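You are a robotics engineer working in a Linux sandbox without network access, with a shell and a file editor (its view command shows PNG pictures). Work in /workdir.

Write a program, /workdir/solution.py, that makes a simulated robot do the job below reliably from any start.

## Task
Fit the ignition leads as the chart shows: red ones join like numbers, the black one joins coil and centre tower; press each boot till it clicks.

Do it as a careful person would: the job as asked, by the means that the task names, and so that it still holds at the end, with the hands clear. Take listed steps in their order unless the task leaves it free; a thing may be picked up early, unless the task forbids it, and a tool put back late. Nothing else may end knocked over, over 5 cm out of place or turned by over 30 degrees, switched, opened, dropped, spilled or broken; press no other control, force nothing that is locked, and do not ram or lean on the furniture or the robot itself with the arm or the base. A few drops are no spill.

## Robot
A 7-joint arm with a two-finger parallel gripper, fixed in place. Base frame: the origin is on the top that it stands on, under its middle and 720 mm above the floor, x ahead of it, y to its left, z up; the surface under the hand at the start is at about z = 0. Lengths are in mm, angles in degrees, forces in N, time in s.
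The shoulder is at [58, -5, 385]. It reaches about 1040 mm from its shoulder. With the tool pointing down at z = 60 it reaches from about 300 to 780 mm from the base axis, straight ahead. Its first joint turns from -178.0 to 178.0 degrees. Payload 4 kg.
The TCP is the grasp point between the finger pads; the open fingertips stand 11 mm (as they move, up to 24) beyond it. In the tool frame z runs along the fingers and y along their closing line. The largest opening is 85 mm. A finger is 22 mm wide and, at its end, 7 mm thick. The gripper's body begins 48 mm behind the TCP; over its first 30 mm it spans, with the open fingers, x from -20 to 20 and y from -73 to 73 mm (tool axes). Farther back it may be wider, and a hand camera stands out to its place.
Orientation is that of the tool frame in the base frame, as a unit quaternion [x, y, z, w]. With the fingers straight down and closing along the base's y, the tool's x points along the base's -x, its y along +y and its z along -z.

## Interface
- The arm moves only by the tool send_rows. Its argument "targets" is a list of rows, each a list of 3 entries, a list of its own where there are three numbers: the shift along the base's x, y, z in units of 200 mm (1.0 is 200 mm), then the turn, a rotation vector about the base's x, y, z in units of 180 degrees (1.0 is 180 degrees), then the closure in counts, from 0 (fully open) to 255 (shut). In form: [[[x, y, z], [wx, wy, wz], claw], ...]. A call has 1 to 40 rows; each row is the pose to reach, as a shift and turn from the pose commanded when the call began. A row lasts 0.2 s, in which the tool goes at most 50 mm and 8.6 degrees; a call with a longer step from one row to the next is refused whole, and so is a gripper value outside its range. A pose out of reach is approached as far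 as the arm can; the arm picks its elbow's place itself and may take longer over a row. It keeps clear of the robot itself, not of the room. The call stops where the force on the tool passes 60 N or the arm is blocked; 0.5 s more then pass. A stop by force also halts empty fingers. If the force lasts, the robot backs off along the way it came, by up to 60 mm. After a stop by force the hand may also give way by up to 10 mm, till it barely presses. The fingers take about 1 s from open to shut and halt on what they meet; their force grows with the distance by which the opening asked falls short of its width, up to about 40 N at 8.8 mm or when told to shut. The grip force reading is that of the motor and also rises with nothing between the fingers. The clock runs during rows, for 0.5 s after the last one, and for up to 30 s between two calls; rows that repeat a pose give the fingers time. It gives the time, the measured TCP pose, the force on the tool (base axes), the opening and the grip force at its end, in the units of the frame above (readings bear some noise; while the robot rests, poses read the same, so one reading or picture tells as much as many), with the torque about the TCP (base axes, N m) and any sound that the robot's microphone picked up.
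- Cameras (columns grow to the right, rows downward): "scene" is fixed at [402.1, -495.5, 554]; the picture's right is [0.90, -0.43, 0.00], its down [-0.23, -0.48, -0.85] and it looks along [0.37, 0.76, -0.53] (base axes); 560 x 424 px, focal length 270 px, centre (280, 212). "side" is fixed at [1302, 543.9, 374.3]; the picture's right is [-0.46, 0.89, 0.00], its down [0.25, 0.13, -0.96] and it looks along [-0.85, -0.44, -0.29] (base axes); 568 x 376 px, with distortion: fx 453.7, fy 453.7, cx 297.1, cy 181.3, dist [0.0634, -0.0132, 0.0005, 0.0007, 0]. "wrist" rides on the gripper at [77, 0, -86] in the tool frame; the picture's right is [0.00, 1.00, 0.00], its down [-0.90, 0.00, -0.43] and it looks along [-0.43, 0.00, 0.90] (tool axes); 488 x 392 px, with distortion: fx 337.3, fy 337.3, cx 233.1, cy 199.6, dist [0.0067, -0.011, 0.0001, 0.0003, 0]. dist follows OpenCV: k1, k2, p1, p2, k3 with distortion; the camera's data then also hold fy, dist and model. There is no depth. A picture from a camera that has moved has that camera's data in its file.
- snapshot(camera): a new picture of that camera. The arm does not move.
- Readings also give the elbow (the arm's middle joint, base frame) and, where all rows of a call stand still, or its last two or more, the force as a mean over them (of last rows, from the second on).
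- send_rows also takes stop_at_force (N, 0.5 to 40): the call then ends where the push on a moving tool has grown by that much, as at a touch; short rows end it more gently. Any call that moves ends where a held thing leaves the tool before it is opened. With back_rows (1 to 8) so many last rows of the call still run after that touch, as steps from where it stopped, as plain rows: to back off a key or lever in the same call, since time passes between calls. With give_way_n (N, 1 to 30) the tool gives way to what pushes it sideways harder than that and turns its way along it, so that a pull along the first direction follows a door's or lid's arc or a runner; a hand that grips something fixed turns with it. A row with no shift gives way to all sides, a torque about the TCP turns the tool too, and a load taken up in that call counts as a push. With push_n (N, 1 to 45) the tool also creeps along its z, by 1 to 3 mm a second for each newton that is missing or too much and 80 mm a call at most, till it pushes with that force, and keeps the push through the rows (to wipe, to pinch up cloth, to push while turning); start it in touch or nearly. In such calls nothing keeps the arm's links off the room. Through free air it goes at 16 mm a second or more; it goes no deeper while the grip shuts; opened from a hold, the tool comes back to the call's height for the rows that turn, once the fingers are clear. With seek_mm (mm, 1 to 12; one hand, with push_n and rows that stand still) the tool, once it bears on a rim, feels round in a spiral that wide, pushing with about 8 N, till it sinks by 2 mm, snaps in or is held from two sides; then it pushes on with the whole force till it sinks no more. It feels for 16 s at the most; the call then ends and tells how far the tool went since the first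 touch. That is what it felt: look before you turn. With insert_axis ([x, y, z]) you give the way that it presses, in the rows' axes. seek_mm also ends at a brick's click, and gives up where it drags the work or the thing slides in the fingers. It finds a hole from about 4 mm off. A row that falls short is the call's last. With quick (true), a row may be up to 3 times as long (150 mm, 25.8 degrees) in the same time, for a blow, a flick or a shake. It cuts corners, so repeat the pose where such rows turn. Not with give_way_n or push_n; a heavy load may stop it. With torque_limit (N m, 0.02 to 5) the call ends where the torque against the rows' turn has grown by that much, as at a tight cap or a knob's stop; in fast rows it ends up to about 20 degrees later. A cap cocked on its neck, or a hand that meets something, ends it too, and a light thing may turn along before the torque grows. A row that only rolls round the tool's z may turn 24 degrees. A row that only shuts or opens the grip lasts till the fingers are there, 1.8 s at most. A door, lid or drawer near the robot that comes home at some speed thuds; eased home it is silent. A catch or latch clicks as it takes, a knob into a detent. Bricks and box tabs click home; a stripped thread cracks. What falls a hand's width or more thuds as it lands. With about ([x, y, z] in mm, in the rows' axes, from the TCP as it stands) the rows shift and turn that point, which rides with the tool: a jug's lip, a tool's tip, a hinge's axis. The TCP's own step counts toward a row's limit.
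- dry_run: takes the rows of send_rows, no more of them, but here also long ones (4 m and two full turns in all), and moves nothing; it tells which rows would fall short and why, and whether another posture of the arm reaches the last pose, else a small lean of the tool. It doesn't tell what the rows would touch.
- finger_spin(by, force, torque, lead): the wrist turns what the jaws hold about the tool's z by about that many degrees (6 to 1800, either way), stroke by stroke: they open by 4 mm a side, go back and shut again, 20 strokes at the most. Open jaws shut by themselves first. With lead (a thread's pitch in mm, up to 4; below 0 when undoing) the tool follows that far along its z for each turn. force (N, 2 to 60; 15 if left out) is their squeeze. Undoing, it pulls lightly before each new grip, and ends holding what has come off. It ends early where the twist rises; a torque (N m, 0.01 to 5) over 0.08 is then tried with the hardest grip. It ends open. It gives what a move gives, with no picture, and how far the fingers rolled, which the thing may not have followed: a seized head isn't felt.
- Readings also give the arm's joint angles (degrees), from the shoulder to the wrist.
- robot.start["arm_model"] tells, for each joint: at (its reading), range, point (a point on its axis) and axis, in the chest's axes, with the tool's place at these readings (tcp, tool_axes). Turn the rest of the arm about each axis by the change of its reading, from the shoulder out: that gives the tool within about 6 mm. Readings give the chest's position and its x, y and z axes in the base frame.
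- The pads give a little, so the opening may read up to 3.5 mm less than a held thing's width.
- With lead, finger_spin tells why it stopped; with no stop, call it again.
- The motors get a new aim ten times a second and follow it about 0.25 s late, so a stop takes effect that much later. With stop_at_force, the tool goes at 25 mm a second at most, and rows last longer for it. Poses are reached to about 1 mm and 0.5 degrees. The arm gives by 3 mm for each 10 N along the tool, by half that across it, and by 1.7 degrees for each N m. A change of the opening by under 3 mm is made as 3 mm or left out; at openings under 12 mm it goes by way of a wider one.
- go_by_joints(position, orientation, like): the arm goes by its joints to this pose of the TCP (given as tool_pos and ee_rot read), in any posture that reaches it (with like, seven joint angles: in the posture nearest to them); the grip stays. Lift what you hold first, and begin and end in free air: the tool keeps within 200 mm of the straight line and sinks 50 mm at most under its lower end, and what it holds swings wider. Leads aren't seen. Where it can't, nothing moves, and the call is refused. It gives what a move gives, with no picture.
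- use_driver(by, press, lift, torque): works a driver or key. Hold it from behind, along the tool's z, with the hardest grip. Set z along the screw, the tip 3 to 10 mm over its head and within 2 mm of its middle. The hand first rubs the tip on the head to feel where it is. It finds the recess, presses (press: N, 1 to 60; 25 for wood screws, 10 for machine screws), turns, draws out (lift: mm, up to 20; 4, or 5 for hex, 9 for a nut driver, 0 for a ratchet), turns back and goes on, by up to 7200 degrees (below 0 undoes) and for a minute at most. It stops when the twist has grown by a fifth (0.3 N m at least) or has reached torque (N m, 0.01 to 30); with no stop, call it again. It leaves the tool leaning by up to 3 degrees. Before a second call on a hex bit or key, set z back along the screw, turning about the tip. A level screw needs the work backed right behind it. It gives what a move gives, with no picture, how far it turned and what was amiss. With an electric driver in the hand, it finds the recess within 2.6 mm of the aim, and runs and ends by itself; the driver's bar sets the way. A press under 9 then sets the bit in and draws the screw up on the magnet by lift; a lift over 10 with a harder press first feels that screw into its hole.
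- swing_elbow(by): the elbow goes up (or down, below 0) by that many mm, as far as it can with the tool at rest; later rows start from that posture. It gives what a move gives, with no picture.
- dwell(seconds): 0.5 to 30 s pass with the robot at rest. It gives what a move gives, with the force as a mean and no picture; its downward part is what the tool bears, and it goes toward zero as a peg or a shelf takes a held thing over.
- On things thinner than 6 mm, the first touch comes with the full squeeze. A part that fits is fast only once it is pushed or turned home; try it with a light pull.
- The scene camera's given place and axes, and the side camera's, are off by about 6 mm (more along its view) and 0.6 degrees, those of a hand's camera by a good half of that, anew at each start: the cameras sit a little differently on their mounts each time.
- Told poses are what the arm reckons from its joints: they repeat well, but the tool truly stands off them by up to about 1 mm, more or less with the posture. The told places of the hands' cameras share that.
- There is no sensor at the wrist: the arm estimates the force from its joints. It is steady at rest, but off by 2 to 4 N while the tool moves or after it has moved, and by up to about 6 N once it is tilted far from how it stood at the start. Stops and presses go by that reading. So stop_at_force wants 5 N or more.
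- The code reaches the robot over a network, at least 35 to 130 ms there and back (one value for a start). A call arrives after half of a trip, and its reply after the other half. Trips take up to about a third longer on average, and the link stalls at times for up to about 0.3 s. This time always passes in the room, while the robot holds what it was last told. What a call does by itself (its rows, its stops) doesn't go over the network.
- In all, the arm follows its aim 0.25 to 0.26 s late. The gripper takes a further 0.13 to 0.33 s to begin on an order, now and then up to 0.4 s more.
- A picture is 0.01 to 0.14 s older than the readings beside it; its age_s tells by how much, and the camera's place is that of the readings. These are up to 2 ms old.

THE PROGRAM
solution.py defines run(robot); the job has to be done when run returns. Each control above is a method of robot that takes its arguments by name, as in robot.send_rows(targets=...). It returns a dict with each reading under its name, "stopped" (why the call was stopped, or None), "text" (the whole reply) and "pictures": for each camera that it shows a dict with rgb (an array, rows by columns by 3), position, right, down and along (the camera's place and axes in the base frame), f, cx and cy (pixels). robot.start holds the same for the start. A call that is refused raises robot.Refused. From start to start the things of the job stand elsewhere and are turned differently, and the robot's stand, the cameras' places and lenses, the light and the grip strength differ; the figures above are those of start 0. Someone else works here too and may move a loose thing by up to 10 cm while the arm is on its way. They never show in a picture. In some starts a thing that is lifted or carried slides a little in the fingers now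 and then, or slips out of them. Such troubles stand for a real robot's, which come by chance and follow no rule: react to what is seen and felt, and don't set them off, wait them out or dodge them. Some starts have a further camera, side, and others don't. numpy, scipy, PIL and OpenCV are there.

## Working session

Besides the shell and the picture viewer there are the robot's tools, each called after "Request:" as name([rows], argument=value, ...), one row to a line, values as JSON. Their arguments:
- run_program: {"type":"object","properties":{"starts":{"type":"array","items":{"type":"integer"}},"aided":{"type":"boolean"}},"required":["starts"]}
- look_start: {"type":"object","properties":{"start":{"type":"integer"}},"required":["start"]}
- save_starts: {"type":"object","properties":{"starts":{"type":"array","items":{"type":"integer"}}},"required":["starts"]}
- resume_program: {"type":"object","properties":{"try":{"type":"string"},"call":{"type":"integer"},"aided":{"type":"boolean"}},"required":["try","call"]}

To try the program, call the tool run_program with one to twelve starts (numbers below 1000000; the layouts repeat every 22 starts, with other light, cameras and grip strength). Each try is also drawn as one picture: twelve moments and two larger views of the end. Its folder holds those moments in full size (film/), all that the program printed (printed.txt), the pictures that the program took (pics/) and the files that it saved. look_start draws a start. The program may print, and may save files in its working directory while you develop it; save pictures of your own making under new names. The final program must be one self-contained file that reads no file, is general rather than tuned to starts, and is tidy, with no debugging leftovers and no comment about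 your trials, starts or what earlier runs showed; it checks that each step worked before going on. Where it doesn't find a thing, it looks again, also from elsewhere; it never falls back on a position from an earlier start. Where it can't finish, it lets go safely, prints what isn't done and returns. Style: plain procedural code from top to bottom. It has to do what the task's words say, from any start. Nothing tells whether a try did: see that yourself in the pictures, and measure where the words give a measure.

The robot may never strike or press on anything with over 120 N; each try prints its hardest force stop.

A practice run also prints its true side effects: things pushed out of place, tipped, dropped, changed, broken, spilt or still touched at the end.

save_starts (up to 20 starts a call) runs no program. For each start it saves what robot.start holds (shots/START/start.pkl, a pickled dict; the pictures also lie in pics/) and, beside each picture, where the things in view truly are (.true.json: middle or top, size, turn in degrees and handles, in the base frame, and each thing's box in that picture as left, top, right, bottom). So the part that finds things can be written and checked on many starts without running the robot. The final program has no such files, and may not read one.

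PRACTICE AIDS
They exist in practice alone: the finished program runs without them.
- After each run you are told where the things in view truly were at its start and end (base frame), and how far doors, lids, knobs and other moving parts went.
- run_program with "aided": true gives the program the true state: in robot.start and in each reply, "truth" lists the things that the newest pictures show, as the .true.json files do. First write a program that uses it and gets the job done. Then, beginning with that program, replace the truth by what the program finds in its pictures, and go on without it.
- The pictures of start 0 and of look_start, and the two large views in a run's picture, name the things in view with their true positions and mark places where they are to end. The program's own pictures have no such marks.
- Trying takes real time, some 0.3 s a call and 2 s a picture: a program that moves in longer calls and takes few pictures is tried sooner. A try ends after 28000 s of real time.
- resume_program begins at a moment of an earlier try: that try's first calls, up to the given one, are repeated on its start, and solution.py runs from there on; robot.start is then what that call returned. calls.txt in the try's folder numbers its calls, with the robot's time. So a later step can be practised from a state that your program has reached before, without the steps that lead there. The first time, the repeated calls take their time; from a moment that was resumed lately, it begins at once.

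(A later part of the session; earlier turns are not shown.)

View /workdir/runs/013_start1/film.png

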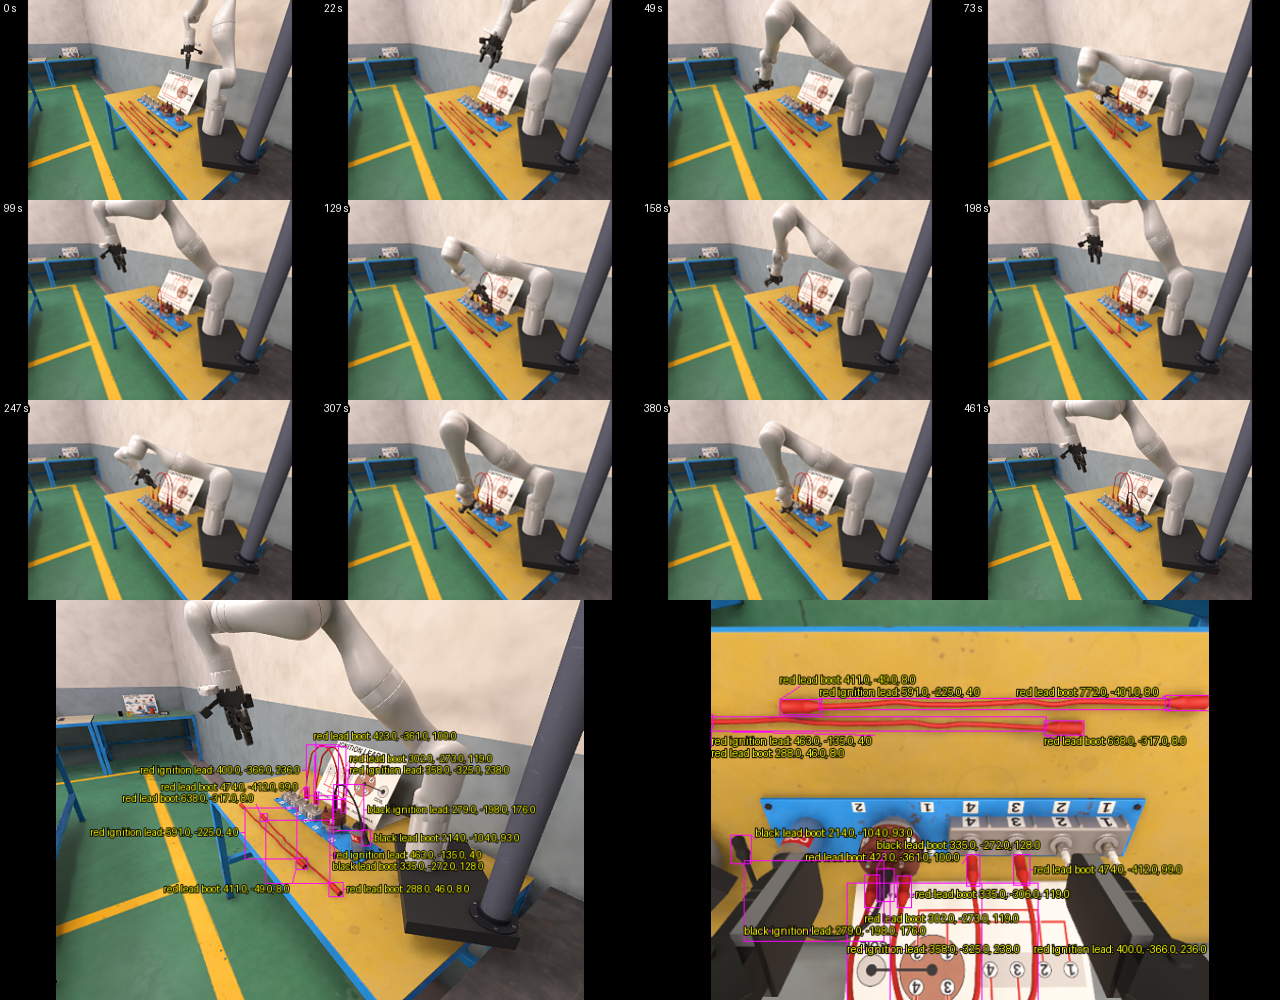

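```bash
cd /workdir; f() { grep -v -e press -e go_home -e see_held -e "heard: snap" runs/013_start$1/dev.txt | cut -c1-200; }; for s in 6 10 12; do echo == $s; f $s; done
```

```text
== 6
  26.4 calibrate [pic 6, cpu 0.5] True [469.9 338.1   0. ] 44.96 [-0.4 -0.4 -1.9  2.5  8.3 -3.8] [41.   0.2  1. ]
  39.0 read_scene [pic 10, cpu 2.7] high 1744
        red 45  0.85 [ 261. -215.    8.] z0.00 |  0.84 [-292. -263.    8.] z0.00
        red 54  0.85 [-469. -159.    8.] z0.00 |  0.83 [  86. -130.    8.] z0.00
        red 57  0.82 [-429. -245.    8.] z0.00 |  0.79 [ 125. -213.    8.] z0.00
        red 91  0.87 [-220. -169.    8.] z0.00 |  0.71 [ 314. -128.   -6.] z-0.69
        black 64  0.77 [-129. -105.    8.] z0.00 |  0.77 [234. -99.   8.] z0.00
  39.0 plan_fit [pic 10, cpu 0.8] plug 4 mouth [ 125. -213.    8.] slant 35 depth 6.5 open 30 head 90 long 0 cost 7.2 [ 1.5  7.2  0.   0.   0.  56.6]
  50.2 look_closely [pic 13, cpu 0.3] True views 3 score 0.85 moved [-0.1 -1.3 -0.2] err [ 0.3 -1.5  0.5] tilt 90 true 90
  55.2 take [pic 13, cpu 0.0] False w 30.8 miss [ 2.8  3.1 -3.7] held 0.0 0.0
  59.3 put_back [pic 13, cpu 0.0] 
  74.1 read_scene [pic 17, cpu 2.7] high 2748
        red 51  0.82 [-291. -263.    8.] z0.00 |  0.82 [ 261. -214.    8.] z0.00
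        red 56  0.85 [-468. -159.    8.] z0.00 |  0.82 [  86. -131.    8.] z0.00
        red 59  0.81 [-428. -245.    8.] z0.00 |  0.81 [ 125. -214.    8.] z0.00
        red 92  0.85 [-220. -169.    8.] z0.00 |  0.73 [ 315. -129.   -7.] z-0.68
        black 48  0.80 [-129. -106.    8.] z0.00 |  0.77 [234. -99.   8.] z0.00
  74.1 plan_fit [pic 17, cpu 0.8] tower 4 mouth [ 261. -214.    8.] slant 45 depth 6.5 open 30 head 50 long 0 cost 9.3 [ 0.   9.3  0.   0.   0.  46.9]
  85.5 look_closely [pic 20, cpu 0.3] True views 3 score 0.89 moved [-0.5 -1.8  0.9] err [ 0.3 -1.4  0.9] tilt 89 true 90
  91.9 take [pic 20, cpu 0.0] True w 16.4 miss [-0.4  0.9 -0.4] held [ 9.7 -0.  34.4] 44.6
 124.2   ! None ['heard: thud'] [ 0.1 -0.9  0. ] [  70.4   19.3   16.3   75.6   26.3   91.4 -100.1]
 129.1 read_scene [pic 26, cpu 2.8] high 2274
        red 45  0.90 [-468. -160.    8.] z0.00 |  0.85 [  86. -130.    8.] z0.00
        red 48  0.87 [-427. -247.    8.] z0.00 |  0.84 [ 125. -213.    8.] z0.00
        red 55  0.89 [-220. -169.    8.] z0.00 |  0.72 [ 325. -128.   -7.] z-0.45
        red 90 tower 4 0.80 [23. 23. 94.] z-1.00
        black 40  0.83 [-129. -105.    8.] z0.00 |  0.80 [234. -99.   8.] z0.00
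 139.8 read_scene [pic 29, cpu 3.2] high 3796
        red 60  0.92 [ 334. -126.    8.] z0.00 |  0.84 [-220. -169.    8.] z0.00
        red 82  0.84 [-427. -247.    8.] z0.00 |  0.83 [ 126. -213.    8.] z0.00
        red 85  0.87 [-468. -160.    8.] z0.00 |  0.84 [  86. -131.    8.] z0.00
        red 106 tower 4 0.80 [23. 23. 94.] z-1.00
        black 83  0.76 [234. -99.   8.] z0.00 |  0.76 [-128. -106.    8.] z0.00
 156.7 read_scene [pic 33, cpu 2.3] high 2029
        red 53  0.86 [-468. -160.    8.] z0.00 |  0.84 [  86. -130.    8.] z0.00
        red 56  0.85 [-426. -247.    8.] z0.00 |  0.84 [ 126. -213.    8.] z0.00
        red 100  0.85 [-220. -169.    8.] z0.00 |  0.68 [ 312. -128.   -8.] z-0.76
        red 39 tower 4 0.80 [23. 23. 94.] z-1.00
        black 55  0.80 [-129. -106.    8.] z0.00 |  0.79 [235. -99.   8.] z0.00
 166.2 read_scene [pic 36, cpu 3.8] high 3210
        red 69  0.91 [ 334. -125.    8.] z0.00 |  0.82 [-220. -169.    8.] z0.00
        red 87  0.84 [-426. -247.    8.] z0.00 |  0.81 [ 126. -213.    8.] z0.00
        red 89  0.85 [-468. -160.    8.] z0.00 |  0.84 [  87. -131.    8.] z0.00
        red 51 tower 4 0.80 [23. 23. 94.] z-1.00
        black 123  0.75 [235. -98.   8.] z0.00 |  0.73 [-129. -106.    8.] z0.00
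 183.2 read_scene [pic 40, cpu 2.9] high 1760
        red 66  0.81 [-468. -160.    8.] z0.00 |  0.80 [  86. -130.    8.] z0.00
        red 70  0.82 [-220. -169.    8.] z0.00 |  0.72 [ 328. -127.   -6.] z-0.39
        red 75  0.80 [-427. -247.    8.] z0.00 |  0.77 [ 125. -213.    8.] z0.00
        red 38 tower 4 0.80 [23. 23. 94.] z-1.00
        black 65  0.77 [-129. -106.    8.] z0.00 |  0.75 [234. -98.   8.] z0.00
 192.3 read_scene [pic 43, cpu 3.8] high 2709
        red 82  0.90 [ 334. -125.    8.] z0.00 |  0.81 [-220. -169.    8.] z0.00
        red 98  0.83 [-469. -160.    1.] z-0.06 |  0.80 [  87. -131.    8.] z0.00
        red 107  0.79 [-427. -247.    8.] z0.00 |  0.76 [ 126. -213.    8.] z0.00
        red 50 tower 4 0.80 [23. 23. 94.] z-1.00
        black 105  0.73 [-129. -106.    8.] z0.00 |  0.72 [235. -98.   8.] z0.00
== 10
  28.5 calibrate [pic 6, cpu 0.5] True [468.9 337.1   0. ] 44.87 [-0.9  0.6  2.1 -5.7  5.6 -2.3] [39.   0.1  1. ]
  41.7 read_scene [pic 10, cpu 2.3] high 984
        red 73  0.82 [ 251. -223.    8.] z-0.11 |  0.77 [-302. -248.    8.] z0.00
        red 76  0.85 [ 284. -105.    8.] z0.00 |  0.83 [-261. -194.    8.] z-0.10
        red 86  0.85 [  50. -212.    8.] z0.00 |  0.84 [-482.  -68.    8.] z0.00
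        red 88  0.86 [-407.  -80.   10.] z0.03 |  0.80 [ 134. -191.    8.] z0.00
        black 50  0.82 [ 193. -101.    8.] z0.00 |  0.80 [-171. -105.    8.] z0.00
  41.7 plan_fit [pic 10, cpu 0.8] tower 4 mouth [ 251. -223.    8.] slant 45 depth 6.5 open 30 head 50 long 0 cost 8.2 [ 0.   7.9  0.   0.2  0.1 50.9]
  53.1 look_closely [pic 13, cpu 0.3] True views 3 score 0.87 moved [-1.1  0.5 -0.7] err [-0.6  0.2  0.5] tilt 90 true 90
  60.0 take [pic 13, cpu 0.0] True w 16.8 miss [-0.1 -1.  -0.4] held [ 9.4  0.  34.3] 45.0
  93.0   ! None ['heard: thud'] [ 1.4 -0.2 -0.9] [  70.7   19.2   16.6   75.7   26.3   91.4 -100.2]
  98.0 read_scene [pic 19, cpu 2.2] high 1152
        red 79  0.84 [ 285. -104.    8.] z0.00 |  0.82 [-261. -193.    8.] z0.00
        red 80  0.88 [-407.  -81.    8.] z0.00 |  0.84 [ 134. -191.    8.] z0.00
        red 89  0.85 [-482.  -68.    8.] z0.00 |  0.80 [  50. -212.    8.] z0.00
        red 99 tower 4 0.80 [23. 23. 94.] z-1.00
        black 44  0.86 [ 193. -101.    8.] z0.00 |  0.82 [-171. -104.    8.] z0.00
 107.7 read_scene [pic 22, cpu 3.2] high 2708
        red 100  0.86 [ 285. -104.    8.] z-0.11 |  0.82 [-261. -193.    8.] z-0.11
        red 110  0.87 [-407.  -80.   10.] z0.04 |  0.84 [ 134. -191.    8.] z0.00
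        red 178  0.85 [-482.  -68.    8.] z0.00 |  0.81 [  51. -212.    8.] z0.00
        red 127 tower 4 0.80 [23. 23. 94.] z-1.00
        black 79  0.87 [ 193. -101.    8.] z0.00 |  0.81 [-170. -104.    8.] z0.00
 124.5 read_scene [pic 26, cpu 2.4] high 1273
        red 77  0.87 [ 286. -105.    1.] z-0.15 |  0.82 [-261. -193.    8.] z-0.10
        red 81  0.88 [-407.  -80.    8.] z0.00 |  0.85 [ 134. -191.    8.] z0.00
        red 158  0.84 [-482.  -68.    8.] z0.00 |  0.80 [  50. -212.    8.] z0.00
        red 48 tower 4 0.80 [23. 23. 94.] z-1.00
        black 47  0.87 [ 193. -101.    8.] z0.00 |  0.84 [-170. -105.    8.] z0.00
 135.9 read_scene [pic 29, cpu 3.1] high 2739
        red 105  0.86 [ 285. -104.    8.] z-0.12 |  0.80 [-261. -193.    8.] z0.00
        red 115  0.88 [-407.  -80.    8.] z0.00 |  0.84 [ 134. -191.    8.] z0.00
        red 183  0.85 [-482.  -68.    8.] z0.00 |  0.81 [  51. -212.    8.] z0.00
        red 72 tower 4 0.80 [23. 23. 94.] z-1.00
        black 117  0.86 [ 193. -101.    8.] z0.00 |  0.82 [-170. -105.    8.] z0.00
 151.3 read_scene [pic 33, cpu 2.2] high 2241
        red 76  0.86 [ 285. -105.    8.] z0.00 |  0.82 [-261. -193.    8.] z0.00
        red 77  0.88 [-407.  -81.    8.] z0.00 |  0.86 [ 134. -191.    8.] z0.00
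        red 83  0.87 [-482.  -68.    8.] z0.00 |  0.81 [  50. -212.    8.] z0.00
        red 47 tower 4 0.80 [23. 23. 94.] z-1.00
        black 39  0.83 [ 193. -101.    8.] z0.00 |  0.83 [-171. -104.    8.] z0.00
 160.4 read_scene [pic 36, cpu 3.4] high 3680
        red 102  0.85 [ 284. -104.    8.] z0.00 |  0.81 [-261. -193.    8.] z-0.11
        red 109  0.86 [-407.  -81.    8.] z0.00 |  0.85 [ 134. -191.    8.] z0.00
        red 174  0.87 [-482.  -68.    8.] z0.00 |  0.82 [  50. -212.    8.] z0.00
        red 72 tower 4 0.80 [23. 23. 94.] z-1.00
        black 122  0.83 [ 193. -101.    8.] z0.00 |  0.80 [-170. -105.    8.] z0.00
 176.2 read_scene [pic 40, cpu 2.3] high 1719
        red 55  0.84 [ 285. -104.    8.] z0.00 |  0.80 [-261. -193.    8.] z0.00
        red 85  0.85 [-407.  -80.    8.] z0.00 |  0.84 [ 134. -191.    8.] z0.00
        red 93  0.84 [-482.  -68.    8.] z0.00 |  0.79 [  50. -212.    8.] z0.00
        red 49 tower 4 0.80 [23. 23. 94.] z-1.00
        black 71  0.84 [ 193. -101.    8.] z0.00 |  0.81 [-171. -104.    8.] z0.00
 185.2 read_scene [pic 43, cpu 3.7] high 3359
        red 105  0.83 [ 285. -104.    8.] z0.00 |  0.80 [-261. -193.    8.] z0.00
        red 116  0.86 [-407.  -80.    8.] z0.00 |  0.83 [ 134. -191.    8.] z0.00
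        red 184  0.84 [-482.  -68.    8.] z0.00 |  0.80 [  51. -212.    8.] z0.00
        red 73 tower 4 0.80 [23. 23. 94.] z-1.00
        black 158  0.83 [ 193. -101.    8.] z0.00 |  0.80 [-171. -104.    8.] z0.00
== 12
  20.0 calibrate [pic 6, cpu 0.5] True [ 430.5 -105.6    0. ] 179.95 [ 0.6  1.8 -5.8  0.3 -0.5  4.1] [35.   0.2  2.8]
  31.1 read_scene [pic 10, cpu 2.8] high 541
        red 72  0.83 [152. -64.  12.] z-0.08 |  0.81 [-331. -180.    8.] z-0.12
        red 80  0.88 [ 308. -216.    8.] z-0.15 |  0.72 [-243. -263.    8.] z-0.12
        red 104  0.77 [-496.  -75.    8.] z-0.12 |  0.76 [  54. -136.    8.] z0.00
        red 136  0.85 [ 223. -190.    8.] z0.00 |  0.76 [-371. -213.    8.] z-0.11
        black 28  0.85 [203. -90.   8.] z0.00
  31.1 plan_fit [pic 10, cpu 0.8] plug 4 mouth [-496.  -75.    8.] slant 45 depth 6.5 open 30 head 80 long 0 cost 14.3 [ 0.  14.3  0.   0.   0.  47.7]
  44.3 look_closely [pic 13, cpu 0.3] True views 3 score 0.90 moved [-1.7  1.  -1.3] err [-0.8 -0.2  0.5] tilt 90 true 90
  51.0 take [pic 13, cpu 0.0] True w 16.4 miss [ 0.1 -0.3 -0.3] held [ 9.2  0.  34.2] 45.0
  87.5 read_scene [pic 19, cpu 2.4] high 633
        red 73  0.83 [-331. -180.    8.] z-0.11 |  0.82 [152. -63.  13.] z-0.05
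        red 78  0.90 [ 310. -217.   -2.] z-0.17 |  0.73 [-243. -263.    8.] z-0.13
        red 117  0.84 [ 223. -190.    8.] z0.00 |  0.75 [-371. -214.    8.] z-0.13
        red 65 plug 4 0.80 [-124.    0.   75.] z-1.00
        black 140  0.84 [203. -91.   8.] z0.00 |  0.52 [-154.  -36.   12.] z-0.12
  96.8 read_scene [pic 22, cpu 3.1] high 1887
        red 105  0.83 [152. -63.  13.] z-0.06 |  0.79 [-330. -180.    8.] z0.00
        red 117  0.84 [ 309. -215.    8.] z-0.17 |  0.71 [-243. -263.    8.] z0.00
        red 161  0.83 [ 223. -190.    8.] z0.00 |  0.73 [-371. -214.    8.] z-0.11
        red 98 plug 4 0.80 [-124.    0.   75.] z-1.00
        black 39  0.83 [203. -91.   8.] z0.00
 110.7 read_scene [pic 26, cpu 2.9] high 605
        red 69  0.84 [ 222. -190.    8.] z0.00 |  0.81 [-331. -180.    8.] z-0.12
        red 76  0.85 [152. -63.  13.] z-0.03 |  0.75 [-371. -214.    8.] z-0.12
        red 79  0.90 [ 309. -216.    8.] z-0.19 |  0.73 [-243. -263.    8.] z-0.13
        red 65 plug 4 0.80 [-124.    0.   75.] z-1.00
        black 150  0.87 [203. -90.   8.] z0.00 |  0.53 [-152.  -39.   25.] z0.54
 120.7 read_scene [pic 29, cpu 3.8] high 1620
        red 105  0.83 [151. -63.  13.] z-0.03 |  0.79 [-331. -180.    8.] z0.00
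        red 115  0.87 [ 309. -215.    8.] z0.00 |  0.72 [-243. -263.    8.] z-0.10
        red 155  0.84 [ 222. -190.    8.] z0.00 |  0.74 [-371. -214.    8.] z-0.11
        red 95 plug 4 0.80 [-124.    0.   75.] z-1.00
        black 39  0.83 [203. -91.   8.] z0.00
 135.7 read_scene [pic 33, cpu 2.2] high 608
        red 70  0.84 [ 223. -190.    8.] z0.00 |  0.82 [-331. -180.    8.] z-0.11
        red 78  0.82 [152. -63.  12.] z-0.04 |  0.74 [-371. -214.    8.] z0.00
        red 82  0.90 [ 309. -217.    0.] z-0.22 |  0.70 [-243. -263.    8.] z-0.13
        red 64 plug 4 0.80 [-124.    0.   75.] z-1.00
        black 28  0.85 [203. -91.   8.] z0.00
 144.7 read_scene [pic 36, cpu 3.1] high 1925
        red 109  0.82 [152. -63.  12.] z-0.06 |  0.80 [-331. -180.    8.] z-0.11
        red 130  0.85 [ 309. -215.    8.] z-0.11 |  0.69 [-243. -263.    8.] z-0.17
        red 160  0.82 [ 223. -190.    8.] z0.00 |  0.74 [-371. -214.    8.] z0.00
        red 96 plug 4 0.80 [-124.    0.   75.] z-1.00
        black 38  0.83 [203. -90.   8.] z0.00
 158.5 read_scene [pic 40, cpu 2.4] high 698
        red 62  0.84 [ 223. -190.    8.] z0.00 |  0.83 [-331. -180.    8.] z-0.10
        red 75  0.89 [ 309. -216.    1.] z-0.19 |  0.74 [-243. -263.    8.] z0.00
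        red 75  0.82 [152. -63.  13.] z-0.01 |  0.78 [-372. -214.    8.] z-0.11
        red 63 plug 4 0.80 [-124.    0.   75.] z-1.00
        black 29  0.88 [203. -91.   8.] z0.00
 168.0 read_scene [pic 43, cpu 3.8] high 2113
        red 98  0.82 [152. -63.  13.] z-0.05 |  0.81 [-330. -180.    8.] z0.00
        red 112  0.85 [ 308. -215.    8.] z0.00 |  0.73 [-243. -263.    8.] z0.00
        red 147  0.84 [ 223. -190.    8.] z0.00 |  0.75 [-371. -214.    8.] z0.00
        red 96 plug 4 0.80 [-124.    0.   75.] z-1.00
        black 39  0.86 [203. -91.   8.] z0.00
```

View /workdir/runs/013_start6/film.png

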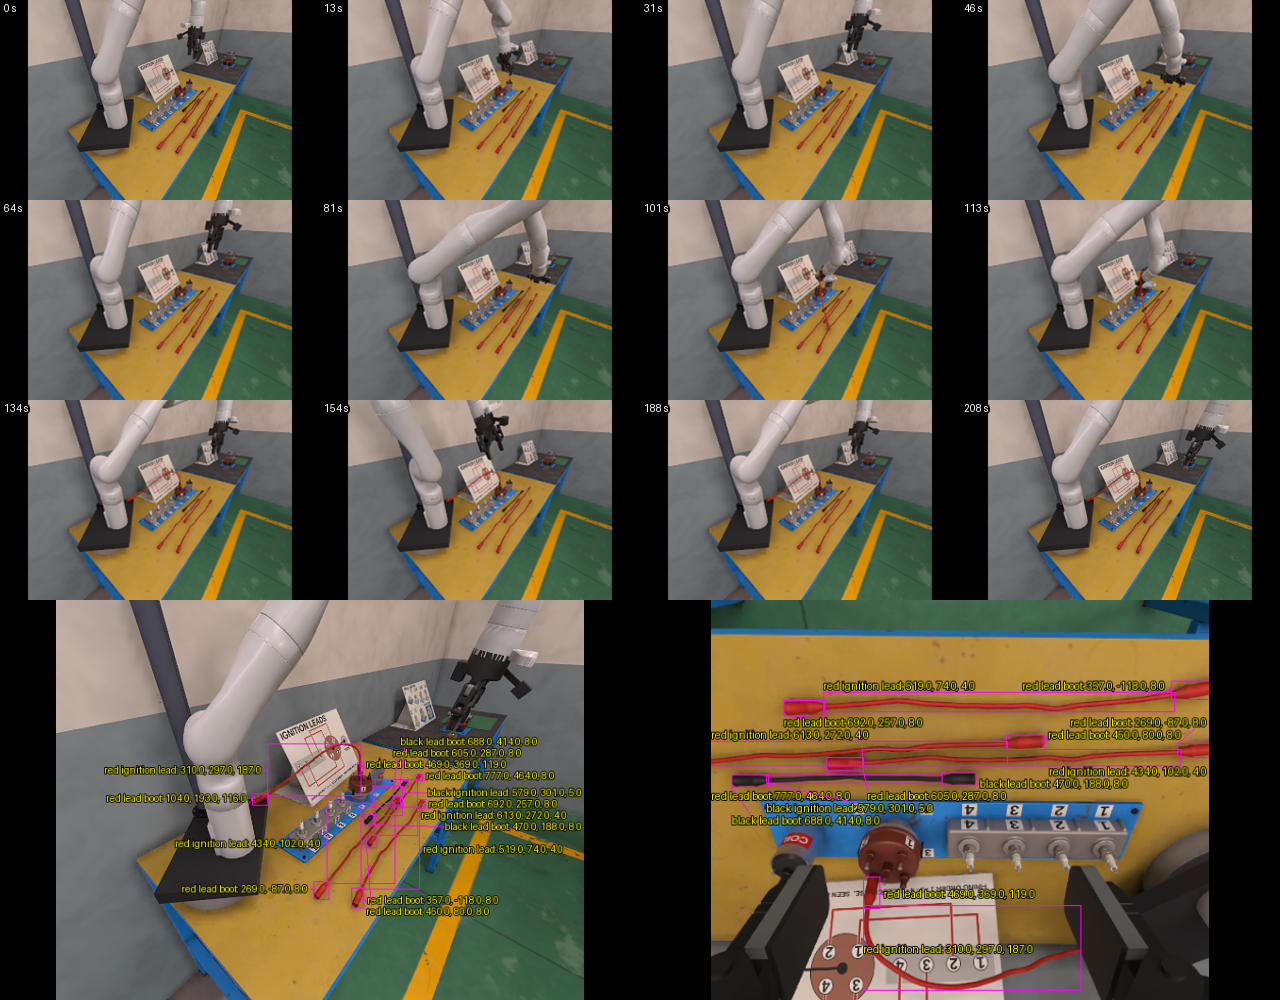

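View /workdir/runs/013_start12/film.png

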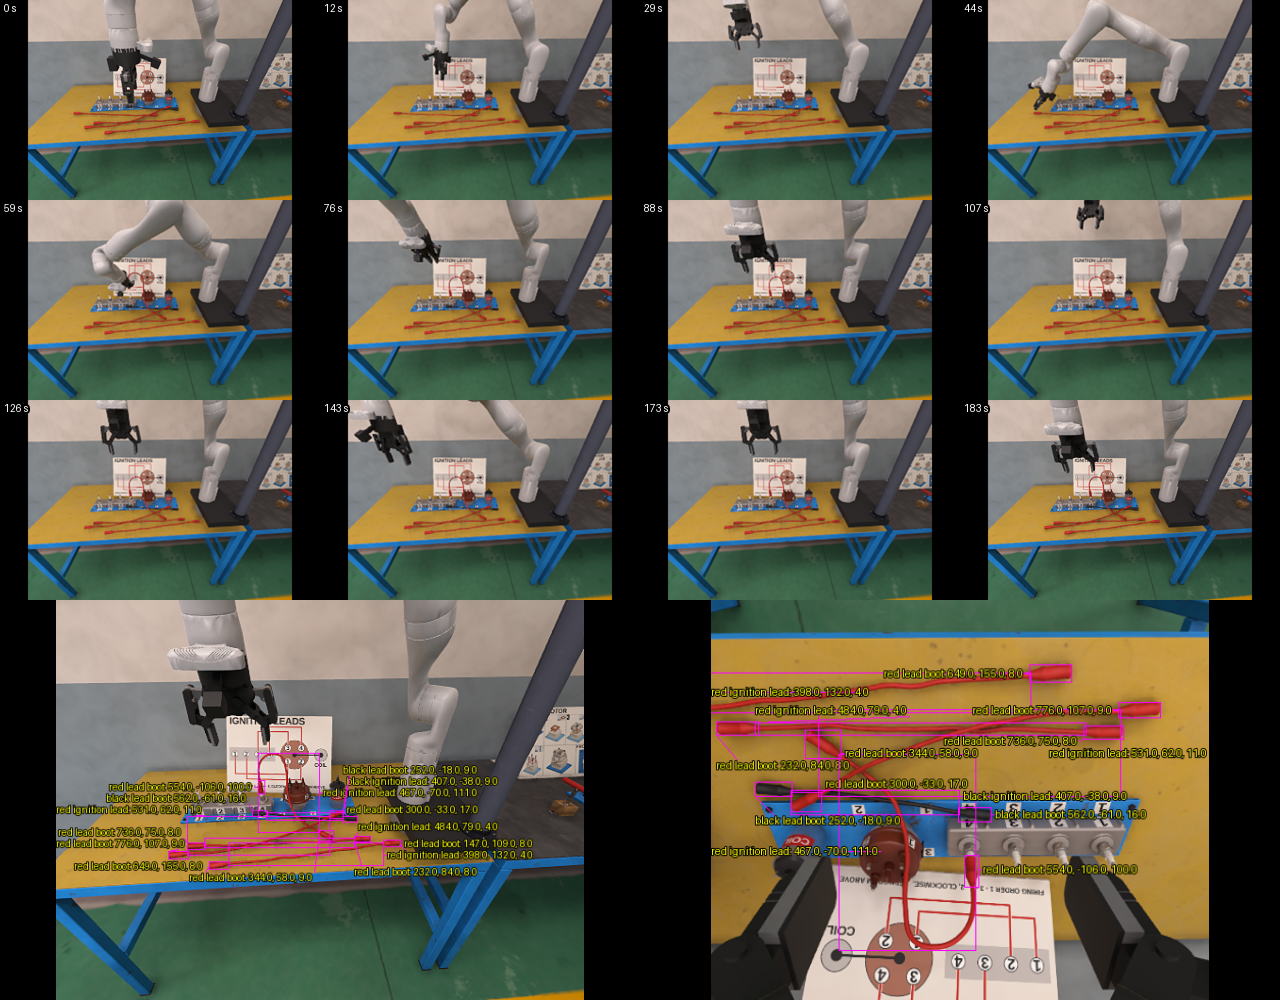

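```bash
cd /workdir; f() { grep -v -e go_home -e see_held -e "heard: snap" -e "^        red [0-9]*  0" runs/013_start$1/dev.txt | cut -c1-200; }; for s in 11 2 19; do echo == $s; f $s; done
```

```text
== 11
  27.6 calibrate [pic 6, cpu 0.5] True [470.4 337.4   0. ] 44.82 [2.4 1.  1.4 2.8 1.7 0.2] [40.   0.2  0.9]
  40.4 read_scene [pic 10, cpu 3.0] high 2842
        black 11  0.91 [211. -90.   8.] z0.00 |  0.91 [-152. -117.    8.] z0.00
  40.4 plan_fit [pic 10, cpu 0.8] plug 4 mouth [ 158. -203.    8.] slant 35 depth 6.5 open 30 head 90 long 0 cost 7.6 [ 1.5  6.6  0.   1.   0.  56.7]
  51.8 look_closely [pic 13, cpu 0.3] True views 3 score 0.96 moved [ 0.2 -1.3 -0.5] err [ 1.7 -0.4  0.5] tilt 90 true 90
  58.5 take [pic 13, cpu 0.0] True w 16.4 miss [-0.   0.1 -0.2] held [13.1 -0.  31.6] 34.8
  78.1 press [pic 15, cpu 0.0] home 3.0:1,1,1 7.0:0,-1,2 9.9:-1,-2,5 13.5:0,-2,6 14.9:0,-3,12 16.1:-1,-3,16 21.1:0,-1,13*
  97.2 read_scene [pic 19, cpu 3.0] high 2108
        red 34 plug 4 0.80 [-124.    0.   75.] z-1.00 |  0.91 [-418. -233.    6.] z-0.65
        black 8  0.91 [210. -90.   8.] z0.00 |  0.91 [-153. -118.    8.] z0.00
  97.2 plan_fit [pic 19, cpu 0.3] tower 4 mouth [-418. -233.    6.] slant 45 depth 6.5 open 30 head 50 long 0 cost 6.8 [ 0.2  6.7  0.   0.   0.  23.5]
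 107.3 look_closely [pic 22, cpu 0.3] True views 3 score 0.93 moved [ 1.7 -0.6 -0.3] err [ 1.2  0.2 -0.3] tilt 49 true 51
 113.8 take [pic 22, cpu 0.0] True w 18.0 miss [-0.1 -0.2 -0.5] held [ 9.3  0.  34.4] 45.2
 130.7 press [pic 24, cpu 0.0] home 3.4:-2,-1,0 7.3:0,-1,0 9.1:-2,-1,5 12.9:-2,-2,4 13.9:-3,-4,10 15.1:-3,-3,15 19.3:-4,-4,15*
 150.5 read_scene [pic 28, cpu 2.8] high 3561
        black 11  0.91 [210. -90.   8.] z0.00 |  0.88 [-152. -118.    8.] z0.00
 150.5 plan_fit [pic 28, cpu 0.7] plug 3 mouth [-452. -146.    8.] slant 45 depth 6.5 open 30 head 90 long 0 cost 1.4 [ 0.   1.4  0.   0.   0.  29. ]
 161.6 look_closely [pic 31, cpu 0.3] True views 3 score 0.94 moved [ 1.8 -0.  -1.1] err [1.5 1.  0.5] tilt 90 true 90
 168.6 take [pic 31, cpu 0.0] True w 16.4 miss [ 0.4 -0.1 -0.3] held [ 8.7  0.  34.3] 45.1
 186.8 press [pic 33, cpu 0.0] home 2.8:0,-1,1 6.1:0,-3,2 8.3:0,-3,4 12.1:-1,-4,8 13.4:0,-3,13 18.7:1,-1,11*
 207.0 read_scene [pic 37, cpu 2.7] high 3302
        red 52 plug 3 0.80 [-196.    0.   75.] z-1.00 |  0.81 [ 135. -156.    6.] z-0.70
        black 6  0.92 [209. -90.   8.] z0.00 |  0.92 [-153. -117.    8.] z0.00
 207.0 plan_fit [pic 37, cpu 0.3] tower 3 mouth [ 135. -156.    6.] slant 35 depth 6.5 open 30 head 60 long 0 cost 12.2 [ 1.7  8.7  0.   3.2  0.3 37.1]
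 216.8 look_closely [pic 40, cpu 0.3] True views 3 score 0.94 moved [-0.4  0.7 -1.6] err [0.4 0.4 0.7] tilt 45 true 46
 223.3 take [pic 40, cpu 0.0] True w 18.0 miss [ 0.4 -0.1 -0.5] held [12.3  0.  32.1] 35.3
 240.2 press [pic 42, cpu 0.0] home 1.8:1,0,-1 6.3:-1,-1,0 9.1:-1,-3,2 12.3:-1,-2,3 13.6:-2,-3,9 14.7:1,-3,13 19.3:-2,-5,12*
 260.6 read_scene [pic 46, cpu 2.7] high 4084
        black 14  0.90 [210. -90.   8.] z0.00 |  0.89 [-153. -117.    8.] z0.00
 260.6 plan_fit [pic 46, cpu 0.5] centre tower mouth [-153. -117.    8.] slant 35 depth 6.5 open 30 head 50 long 0 cost 17.4 [ 1.5  4.2  6.9  3.9  2.4 36.1]
 271.4 look_closely [pic 49, cpu 0.3] True views 3 score 0.82 moved [ 0.9 -0.3 -0.8] err [0.9 1.4 0.5] tilt 90 true 90
 277.9 take [pic 49, cpu 0.0] True w 16.4 miss [ 0.2 -0.3  0.1] held [12.5  0.  31.4] 35.1
 294.8 press [pic 51, cpu 0.0] home 2.7:0,-1,-1 5.6:0,-3,2 8.0:0,-2,4 11.4:-2,-4,6 12.6:-3,-4,10 17.5:-1,-4,11*
 313.8 read_scene [pic 55, cpu 2.8] high 5020
        black 26 centre tower 0.80 [  0.   0. 102.] z-1.00
 323.3 read_scene [pic 58, cpu 3.5] high 6603
        black 231 centre tower 0.80 [  0.   0. 102.] z-1.00 |  0.49 [142. -25. 106.] z0.23
 323.3 plan_fit [pic 58, cpu 0.3] coil mouth [142. -25. 106.] slant 35 depth 4.0 open 30 head 50 long 0 cost 4993.5 [4792.2 4803.6  138.4   49.1    2.4   34.1]
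 330.5   ! stopped in row 10: the arm was blocked (forearm on something outside); the commanded pose is now the measured one [] [-1.7  2.7  0.6] [  91.9   43.1   36.    92.9   33.7   45.6 -132.4]
 330.5 look_closely [pic 58, cpu 0.0] log error TypeError('%d format: a real number is required, not tuple')
 331.9   ! stopped in row 4: the arm was blocked; the commanded pose is now the measured one [] [-2.2  3.2 -1.4] [  96.3   34.9   35.8   87.7   32.8   58.6 -126.8]
 345.5 read_scene [pic 62, cpu 2.9] high 4122
        black 26 centre tower 0.80 [  0.   0. 102.] z-1.00
 356.5 read_scene [pic 65, cpu 3.3] high 5157
        black 282 centre tower 0.80 [  0.   0. 102.] z-1.00 |  0.47 [156.  -6.  94.] z-0.72
 356.5 plan_fit [pic 65, cpu 0.3] coil mouth [156.  -6.  94.] slant 55 depth 6.5 open 30 head 60 long 0 cost 44.8 [34.7 44.1  0.   0.1  0.6 57.8]
 367.6 look_closely [pic 68, cpu 0.3] False views 3 score 0.38 moved [  5.2 -14.8  -9.1] err [  5.9 -93.9  23.3] tilt 44 true 36
 385.0 read_scene [pic 72, cpu 2.7] high 5068
        black 26 centre tower 0.80 [  0.   0. 102.] z-1.00
 394.4 read_scene [pic 75, cpu 4.1] high 6839
        black 296 centre tower 0.80 [  0.   0. 102.] z-1.00 |  0.46 [139.  -1.  88.] z-0.90
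 394.4 plan_fit [pic 75, cpu 0.3] coil mouth [139.  -1.  88.] slant 55 depth 4.0 open 30 head 80 long 0 cost 177.1 [158.2 168.9   8.2   0.    0.   58.5]
 408.1 look_closely [pic 78, cpu 0.3] False views 3 score 0.12 moved [16.3 16.7 13.9] err [-26.6 -82.   20.4] tilt 26 true 36
 410.2   ! stopped in row 4: the arm was blocked; the commanded pose is now the measured one [] [-3.  -3.1 -6.3] [49.4 51.  -2.5 56.2 17.8 72.3 55.4]
 412.0   ! None ['heard: pop'] [-0.9  1.9  0.5] [44.4 40.1  3.2 55.2  8.5 82.6 29.5]
 425.8 read_scene [pic 82, cpu 2.6] high 4467
        black 25 centre tower 0.80 [  0.   0. 102.] z-1.00
 435.1 read_scene [pic 85, cpu 3.6] high 5888
        black 29 centre tower 0.80 [  0.   0. 102.] z-1.00
== 2
  29.2 calibrate [pic 6, cpu 0.5] True [ 336.2 -273.4    0. ] 134.78 [-0.7  5.3  5.3  2.   2.1 -0.8] [42.   0.2  1. ]
  43.9 read_scene [pic 10, cpu 2.6] high 105
        black 15  0.92 [222. -94.   8.] z0.00 |  0.87 [-142. -101.    8.] z0.00
  43.9 plan_fit [pic 10, cpu 0.8] plug 4 mouth [-362. -260.    8.] slant 35 depth 6.5 open 30 head 80 long 0 cost 4.0 [ 1.5  4.   0.   0.   0.  46. ]
  55.6 look_closely [pic 13, cpu 0.3] True views 3 score 0.88 moved [-1.2  2.2 -2. ] err [-0.1 -0.4  0.5] tilt 90 true 90
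  62.7 take [pic 13, cpu 0.0] True w 16.5 miss [-0.1 -0.6 -0.3] held [13.  -0.  31.6] 35.3
  82.8 press [pic 15, cpu 0.0] home 3.2:1,2,0 6.5:0,1,1 8.6:-1,1,5 12.5:-2,2,6 13.5:-1,5,11 14.8:-3,4,17 19.8:-2,3,14*
 105.2 read_scene [pic 19, cpu 2.9] high 500
        red 54 plug 4 0.80 [-124.   -0.   75.] z-1.00 |  0.89 [ 162. -240.    6.] z-0.66
        black 21  0.87 [222. -94.   8.] z0.00 |  0.87 [-141. -100.    8.] z0.00
 105.2 plan_fit [pic 19, cpu 0.3] tower 4 mouth [ 162. -240.    6.] slant 45 depth 6.5 open 30 head 60 long 0 cost 13.1 [ 0.7  9.7  0.   3.2  0.3 45.7]
 116.1 look_closely [pic 22, cpu 0.3] True views 3 score 0.89 moved [-0.6  0.5 -0.6] err [ 1.5 -0.2  0.7] tilt 49 true 50
 123.3 take [pic 22, cpu 0.0] True w 16.8 miss [-0.  -0.4 -0.8] held [ 9.4  0.  34.5] 44.8
 143.0 press [pic 24, cpu 0.0] home 2.8:-1,0,0 7.3:-1,-2,1 9.2:0,-1,6 12.7:1,1,6 14.3:0,1,12 16.5:-1,2,15 16.7:-2,4,25 17.0:-3,5,35 17.6:-3,3,42*
 165.8 read_scene [pic 28, cpu 2.6] high 363
        black 17  0.91 [222. -94.   8.] z0.00 |  0.86 [-141. -101.    8.] z0.00
 165.8 plan_fit [pic 28, cpu 0.7] plug 3 mouth [-400.  -85.   12.] slant 35 depth 4.0 open 30 head 120 long 0 cost 14.1 [ 5.  10.6  2.8  0.7  0.  41.4]
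 179.8 look_closely [pic 31, cpu 0.3] True views 3 score 0.77 moved [-0.5  2.2  1.8] err [ 0.7  0.5 -0.3] tilt 87 true 91
 186.9 take [pic 31, cpu 0.0] True w 17.9 miss [ 0.1 -0.3 -0.1] held [10.6  0.  33. ] 35.0
 209.1 press [pic 33, cpu 0.0] home 3.4:2,0,0 6.8:2,2,2 10.4:2,2,5 11.9:2,2,8 13.1:-1,3,12 18.0:0,3,10*
 231.7 read_scene [pic 37, cpu 2.5] high 500
        red 65 plug 3 0.80 [-196.    0.   75.] z-1.00 |  0.84 [ 112. -229.    6.] z-0.67
        black 17  0.90 [-141. -101.    8.] z0.00 |  0.88 [222. -94.   8.] z0.00
 231.7 plan_fit [pic 37, cpu 0.3] tower 3 mouth [ 112. -229.    6.] slant 45 depth 6.5 open 30 head 60 long 0 cost 10.4 [ 0.2  9.   0.   1.   0.4 41.5]
 241.4 look_closely [pic 40, cpu 0.3] True views 3 score 0.90 moved [-0.6  0.4 -0.1] err [ 0.9 -0.4  0.7] tilt 49 true 50
 248.7 take [pic 40, cpu 0.0] True w 17.9 miss [-1.1  0.5 -0.7] held [10.4 -0.  34.4] 44.9
 265.7 press [pic 42, cpu 0.0] home 2.6:-1,1,2 6.7:-3,0,3 9.0:-3,-2,6 12.6:0,0,8 14.3:-1,2,14 18.7:0,1,13*
 288.8 read_scene [pic 46, cpu 2.0] high 458
        black 18  0.89 [222. -94.   8.] z0.00 |  0.88 [-141. -101.    8.] z0.00
 288.8 plan_fit [pic 46, cpu 0.6] centre tower mouth [-141. -101.    8.] slant 35 depth 4.0 open 23 head 110 long 0 cost 39.3 [33.3 39.3  0.   0.   0.  29.2]
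 301.4 look_closely [pic 49, cpu 0.3] True views 3 score 0.84 moved [-0.   0.8 -0.2] err [0.1 0.2 0.5] tilt 90 true 90
 306.7   ! stopped in row 4: the force on the tool changed by as much as was asked; the commanded pose now lies on the row's line, as far along as the tool got [] [-1.9 -0.9  1.4] [  7.7  65.3  26.7 1
 306.7 take [pic 49, cpu 0.0] False w 22.7 miss [ 6.3 -0.5 -7.9] held [10.4 -0.  34.4] 44.9
 309.8 put_back [pic 49, cpu 0.0] 
 326.6 read_scene [pic 53, cpu 2.7] high 456
        black 14  0.93 [222. -95.   8.] z0.00 |  0.86 [-142. -103.    8.] z0.00
 326.6 plan_fit [pic 53, cpu 0.6] centre tower mouth [-142. -103.    8.] slant 35 depth 4.0 open 23 head 110 long 0 cost 63.2 [45.3 63.2  0.   0.   0.  28. ]
 338.2 look_closely [pic 56, cpu 0.3] True views 3 score 0.82 moved [-1.7  0.  -0.2] err [0.2 0.8 0.5] tilt 90 true 90
 343.6   ! stopped in row 4: the force on the tool changed by as much as was asked; the commanded pose now lies on the row's line, as far along as the tool got [] [-2.4  0.   2.6] [  8.3  65.6  27.1 1
 343.6 take [pic 56, cpu 0.0] False w 22.7 miss [ 5.1 -0.5 -7.9] held [10.4 -0.  34.4] 44.9
 346.7 put_back [pic 56, cpu 0.0] 
 364.1 read_scene [pic 60, cpu 2.1] high 471
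        black 17  0.89 [222. -95.   8.] z0.00 |  0.87 [-141. -101.    8.] z0.00
 364.1 plan_fit [pic 60, cpu 0.6] centre tower mouth [-141. -101.    8.] slant 35 depth 4.0 open 23 head 110 long 0 cost 71.3 [41.4 71.3  0.   0.   0.  29.2]
 375.3 look_closely [pic 63, cpu 0.3] True views 3 score 0.84 moved [-0.   0.6 -0.5] err [ 0.1 -0.   0.5] tilt 90 true 90
 380.9   ! stopped in row 4: the force on the tool changed by as much as was asked; the commanded pose now lies on the row's line, as far along as the tool got [] [-2.  -1.7  2.3] [  7.5  65.6  26.1 1
 380.9 take [pic 63, cpu 0.0] False w 24.1 miss [ 5.1 -2.6 -7.2] held [10.4 -0.  34.4] 44.9
 384.0 put_back [pic 63, cpu 0.0] 
 401.2 read_scene [pic 67, cpu 2.5] high 526
        black 16  0.90 [222. -94.   8.] z0.00 |  0.86 [-142. -100.    8.] z0.00
 401.2 plan_fit [pic 67, cpu 0.5] centre tower mouth [-142. -100.    8.] slant 35 depth 4.0 open 23 head 110 long 0 cost 85.3 [43.4 85.3  0.   0.   0.  29.4]
 412.9 look_closely [pic 70, cpu 0.3] True views 3 score 0.86 moved [-0.3  1.  -1.2] err [0.1 0.2 0.5] tilt 90 true 90
 418.0   ! stopped in row 4: the force on the tool changed by as much as was asked; the commanded pose now lies on the row's line, as far along as the tool got [] [-2.5 -2.   1.4] [  7.9  65.5  26.8 1
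 418.0 take [pic 70, cpu 0.0] False w 23.5 miss [ 5.4 -0.2 -7.4] held [10.4 -0.  34.4] 44.9
 421.1 put_back [pic 70, cpu 0.0] 
 438.3 read_scene [pic 74, cpu 2.4] high 445
        black 21  0.87 [222. -94.   8.] z0.00 |  0.87 [-142. -101.    8.] z0.00
 438.3 plan_fit [pic 74, cpu 0.5] centre tower mouth [-142. -101.    8.] slant 35 depth 4.0 open 23 head 110 long 0 cost 97.2 [43.3 97.2  0.   0.   0.  29.1]
 451.9 look_closely [pic 77, cpu 0.3] True views 3 score 0.84 moved [-0.4  0.9 -0.3] err [-0.1  0.1  0.5] tilt 90 true 90
 458.1   ! stopped in row 3: the force on the tool changed by as much as was asked; the commanded pose now lies on the row's line, as far along as the tool got [] [-1.4 -1.3  0.3] [  8.1  65.6  27.2 1
 458.1 take [pic 77, cpu 0.0] False w 22.7 miss [ 5.3  0.3 -7.4] held [10.4 -0.  34.4] 44.9
 461.4 put_back [pic 77, cpu 0.0] 
== 19
  29.9 calibrate [pic 6, cpu 0.5] True [ 299.6 -309.8    0. ] 135.18 [-0.2  0.2  2.5  0.1  2.5 -7.4] [41.   0.2  1.2]
  45.3 read_scene [pic 10, cpu 2.5] high 738
        black 24  0.87 [148. -93.   8.] z0.00 |  0.84 [-214. -102.    8.] z0.00
  45.3 plan_fit [pic 10, cpu 0.7] plug 4 mouth [-365. -267.    8.] slant 35 depth 6.5 open 30 head 90 long 0 cost 7.9 [ 1.5  7.7  0.   0.   0.1 44.9]
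  57.0 look_closely [pic 13, cpu 0.3] True views 3 score 0.94 moved [ 0.3  0.8 -0.2] err [-0.4  0.9  0.5] tilt 90 true 90
  64.0 take [pic 13, cpu 0.0] True w 16.5 miss [-0.  -0.2 -0.1] held [12.8  0.  31.7] 35.2
  83.1 press [pic 15, cpu 0.0] home 2.1:-1,0,-2 6.1:-1,1,1 8.7:-2,3,4 12.3:-3,2,6 13.3:-3,2,10 18.1:-2,2,10*
 105.3 read_scene [pic 19, cpu 2.7] high 838
        red 46 plug 4 0.80 [-124.   -0.   75.] z-1.00 |  0.89 [ 157. -244.    7.] z-0.59
        black 17  0.91 [-214. -101.    8.] z0.00 |  0.84 [148. -91.   8.] z0.00
 105.3 plan_fit [pic 19, cpu 0.3] tower 4 mouth [ 157. -244.    7.] slant 55 depth 6.5 open 30 head 60 long 0 cost 8.6 [ 1.9  4.   3.4  1.2  0.  25.4]
 115.2 look_closely [pic 22, cpu 0.3] True views 3 score 0.88 moved [ 0.6  1.5 -0.3] err [-0.5 -1.3 -0.1] tilt 53 true 53
 122.2 take [pic 22, cpu 0.0] True w 18.0 miss [-0.3  0.2 -0.2] held [ 6.1  0.  35.5] 55.4
 138.3 press [pic 24, cpu 0.0] home 3.1:-3,2,2 6.2:-3,2,5 8.9:-3,4,6 12.3:-2,2,6 13.7:-1,2,13 18.1:0,3,12*
 161.5 read_scene [pic 28, cpu 2.2] high 1042
        black 20  0.89 [-214. -101.    8.] z0.00 |  0.86 [148. -92.   8.] z0.00
 161.5 plan_fit [pic 28, cpu 0.6] plug 3 mouth [-457. -195.    8.] slant 45 depth 6.5 open 30 head 80 long 0 cost 1.2 [ 0.   1.2  0.   0.   0.  44.7]
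 174.6 look_closely [pic 31, cpu 0.3] True views 3 score 0.86 moved [ 0.4  0.4 -2.6] err [-0.6  0.6  0.5] tilt 90 true 90
 182.3 take [pic 31, cpu 0.0] True w 16.5 miss [0.1 0.1 0.2] held [ 9.4 -0.  33.5] 45.1
 202.2 press [pic 33, cpu 0.0] home 3.9:0,-1,-1 6.2:-2,0,2 9.2:-2,2,4 12.6:-1,2,5 13.5:-3,3,10 14.9:-4,4,15 19.8:-1,3,13*
 224.4 read_scene [pic 37, cpu 2.0] high 1371
        red 42 plug 3 0.80 [-196.   -0.   75.] z-1.00 |  0.92 [  97. -238.    7.] z-0.63
        black 13  0.93 [-214. -101.    8.] z0.00 |  0.88 [149. -92.   8.] z0.00
 224.4 plan_fit [pic 37, cpu 0.4] tower 3 mouth [  97. -238.    7.] slant 45 depth 6.5 open 30 head 50 long 0 cost 11.3 [ 0.8  4.8  4.8  1.4  0.4 38.5]
 233.4 look_closely [pic 40, cpu 0.3] True views 3 score 0.87 moved [-0.3  0.8 -0.7] err [-1.1 -1.6  0.5] tilt 50 true 52
 240.5 take [pic 40, cpu 0.0] True w 16.5 miss [ 0.4  0.4 -0.1] held [ 8.8 -0.  33.8] 44.9
 256.4 press [pic 42, cpu 0.0] home 3.2:-2,2,3 7.1:-3,3,4 9.3:-4,3,6 12.3:-2,3,8 13.8:-2,4,13 18.1:-1,2,12*
 278.6 read_scene [pic 46, cpu 1.8] high 1363
        black 16  0.91 [-214. -101.    8.] z0.00 |  0.87 [149. -92.   8.] z0.00
 278.6 plan_fit [pic 46, cpu 1.1] centre tower mouth [149. -92.   8.] slant 35 depth 4.0 open 23 head 120 long 0 cost 122.1 [41.  41.3 12.9 54.1  0.6  1.4]
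 289.5 look_closely [pic 49, cpu 0.3] True views 3 score 0.86 moved [2.1 1.2 0.1] err [ 1.3 -2.   0.5] tilt 90 true 90
 294.9   ! stopped in row 4: the force on the tool changed by as much as was asked; the commanded pose now lies on the row's line, as far along as the tool got [] [0.8 1.7 2.2] [-18.8  64.1   8.7  99.
 294.9 take [pic 49, cpu 0.0] False w 23.5 miss [ 4.9  0.3 -7.8] held [ 8.8 -0.  33.8] 44.9
 297.9 put_back [pic 49, cpu 0.0] 
 314.3 read_scene [pic 53, cpu 1.5] high 1404
        black 18  0.91 [-214. -101.    8.] z0.00 |  0.87 [149. -92.   8.] z0.00
 314.3 plan_fit [pic 53, cpu 0.8] coil mouth [-214. -101.    8.] slant 35 depth 6.5 open 30 head 80 long 0 cost 37.1 [ 2.1 19.5  6.1  0.3 11.2 30.3]
 325.3   ! stopped in row 4: the force on the tool passed its limit at 85 N (the readings are from after the stop); the commanded pose is now the measured one [] [-4.2  0.8  2.8] [   2.8   63.1   63.4
 325.3 look_closely [pic 55, cpu 0.2] False views 3 score 0.86 moved [2.1 1.2 0.1] err [-1.3 -1.   0.5] tilt 90 true 90
 344.7 read_scene [pic 59, cpu 1.7] high 1362
        black 14  0.91 [-214. -101.    8.] z0.00 |  0.91 [149. -92.   8.] z0.00
 344.7 plan_fit [pic 59, cpu 1.1] centre tower mouth [149. -92.   8.] slant 45 depth 4.0 open 23 head 80 long 0 cost 132.0 [38.8 51.3 12.2 54.6  0.2  1.2]
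 355.5 look_closely [pic 62, cpu 0.3] True views 3 score 0.89 moved [2.4 0.6 0.4] err [ 1.5 -2.6  0.5] tilt 90 true 90
 360.8   ! stopped in row 4: the force on the tool changed by as much as was asked; the commanded pose now lies on the row's line, as far along as the tool got [] [1.1 1.3 2. ] [-23.7  70.2   6.5  88.
 360.8 take [pic 62, cpu 0.0] False w 23.5 miss [ 7.   0.5 -6.2] held [ 8.8 -0.  33.8] 44.9
 363.9 put_back [pic 62, cpu 0.0] 
 380.8 read_scene [pic 66, cpu 1.6] high 1352
        black 13  0.92 [-214. -101.    8.] z0.00 |  0.89 [148. -92.   8.] z0.00
 380.8 plan_fit [pic 66, cpu 0.8] coil mouth [-214. -101.    8.] slant 35 depth 6.5 open 30 head 80 long 0 cost 46.8 [ 1.6 30.8  5.1  0.1 10.8 30.3]
 393.7   ! stopped in row 4: the force on the tool passed its limit at 83 N (the readings are from after the stop); the commanded pose is now the measured one [] [-2.5  0.2  2. ] [   3.1   62.4   64.4
 393.7 look_closely [pic 68, cpu 0.2] False views 3 score 0.89 moved [2.4 0.6 0.4] err [-1.3 -1.1  0.5] tilt 90 true 90
 413.2 read_scene [pic 72, cpu 1.3] high 1423
        black 15  0.92 [-214. -101.    8.] z0.00 |  0.87 [148. -92.   8.] z0.00
 413.2 plan_fit [pic 72, cpu 0.9] centre tower mouth [148. -92.   8.] slant 45 depth 4.0 open 23 head 110 long 0 cost 140.5 [35.9 60.  11.9 54.9  0.   1.2]
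 423.7 look_closely [pic 75, cpu 0.3] True views 3 score 0.92 moved [ 1.4  0.4 -0.4] err [ 1.  -2.5  0.5] tilt 90 true 90
 428.8   ! stopped in row 3: the force on the tool changed by as much as was asked; the commanded pose now lies on the row's line, as far along as the tool got [] [-0.2  2.   1.3] [-23.2  69.8   6.5  
 428.8 take [pic 75, cpu 0.0] False w 23.2 miss [ 7.3  0.4 -7.3] held [ 8.8 -0.  33.8] 44.9
 431.9 put_back [pic 75, cpu 0.0] 
```

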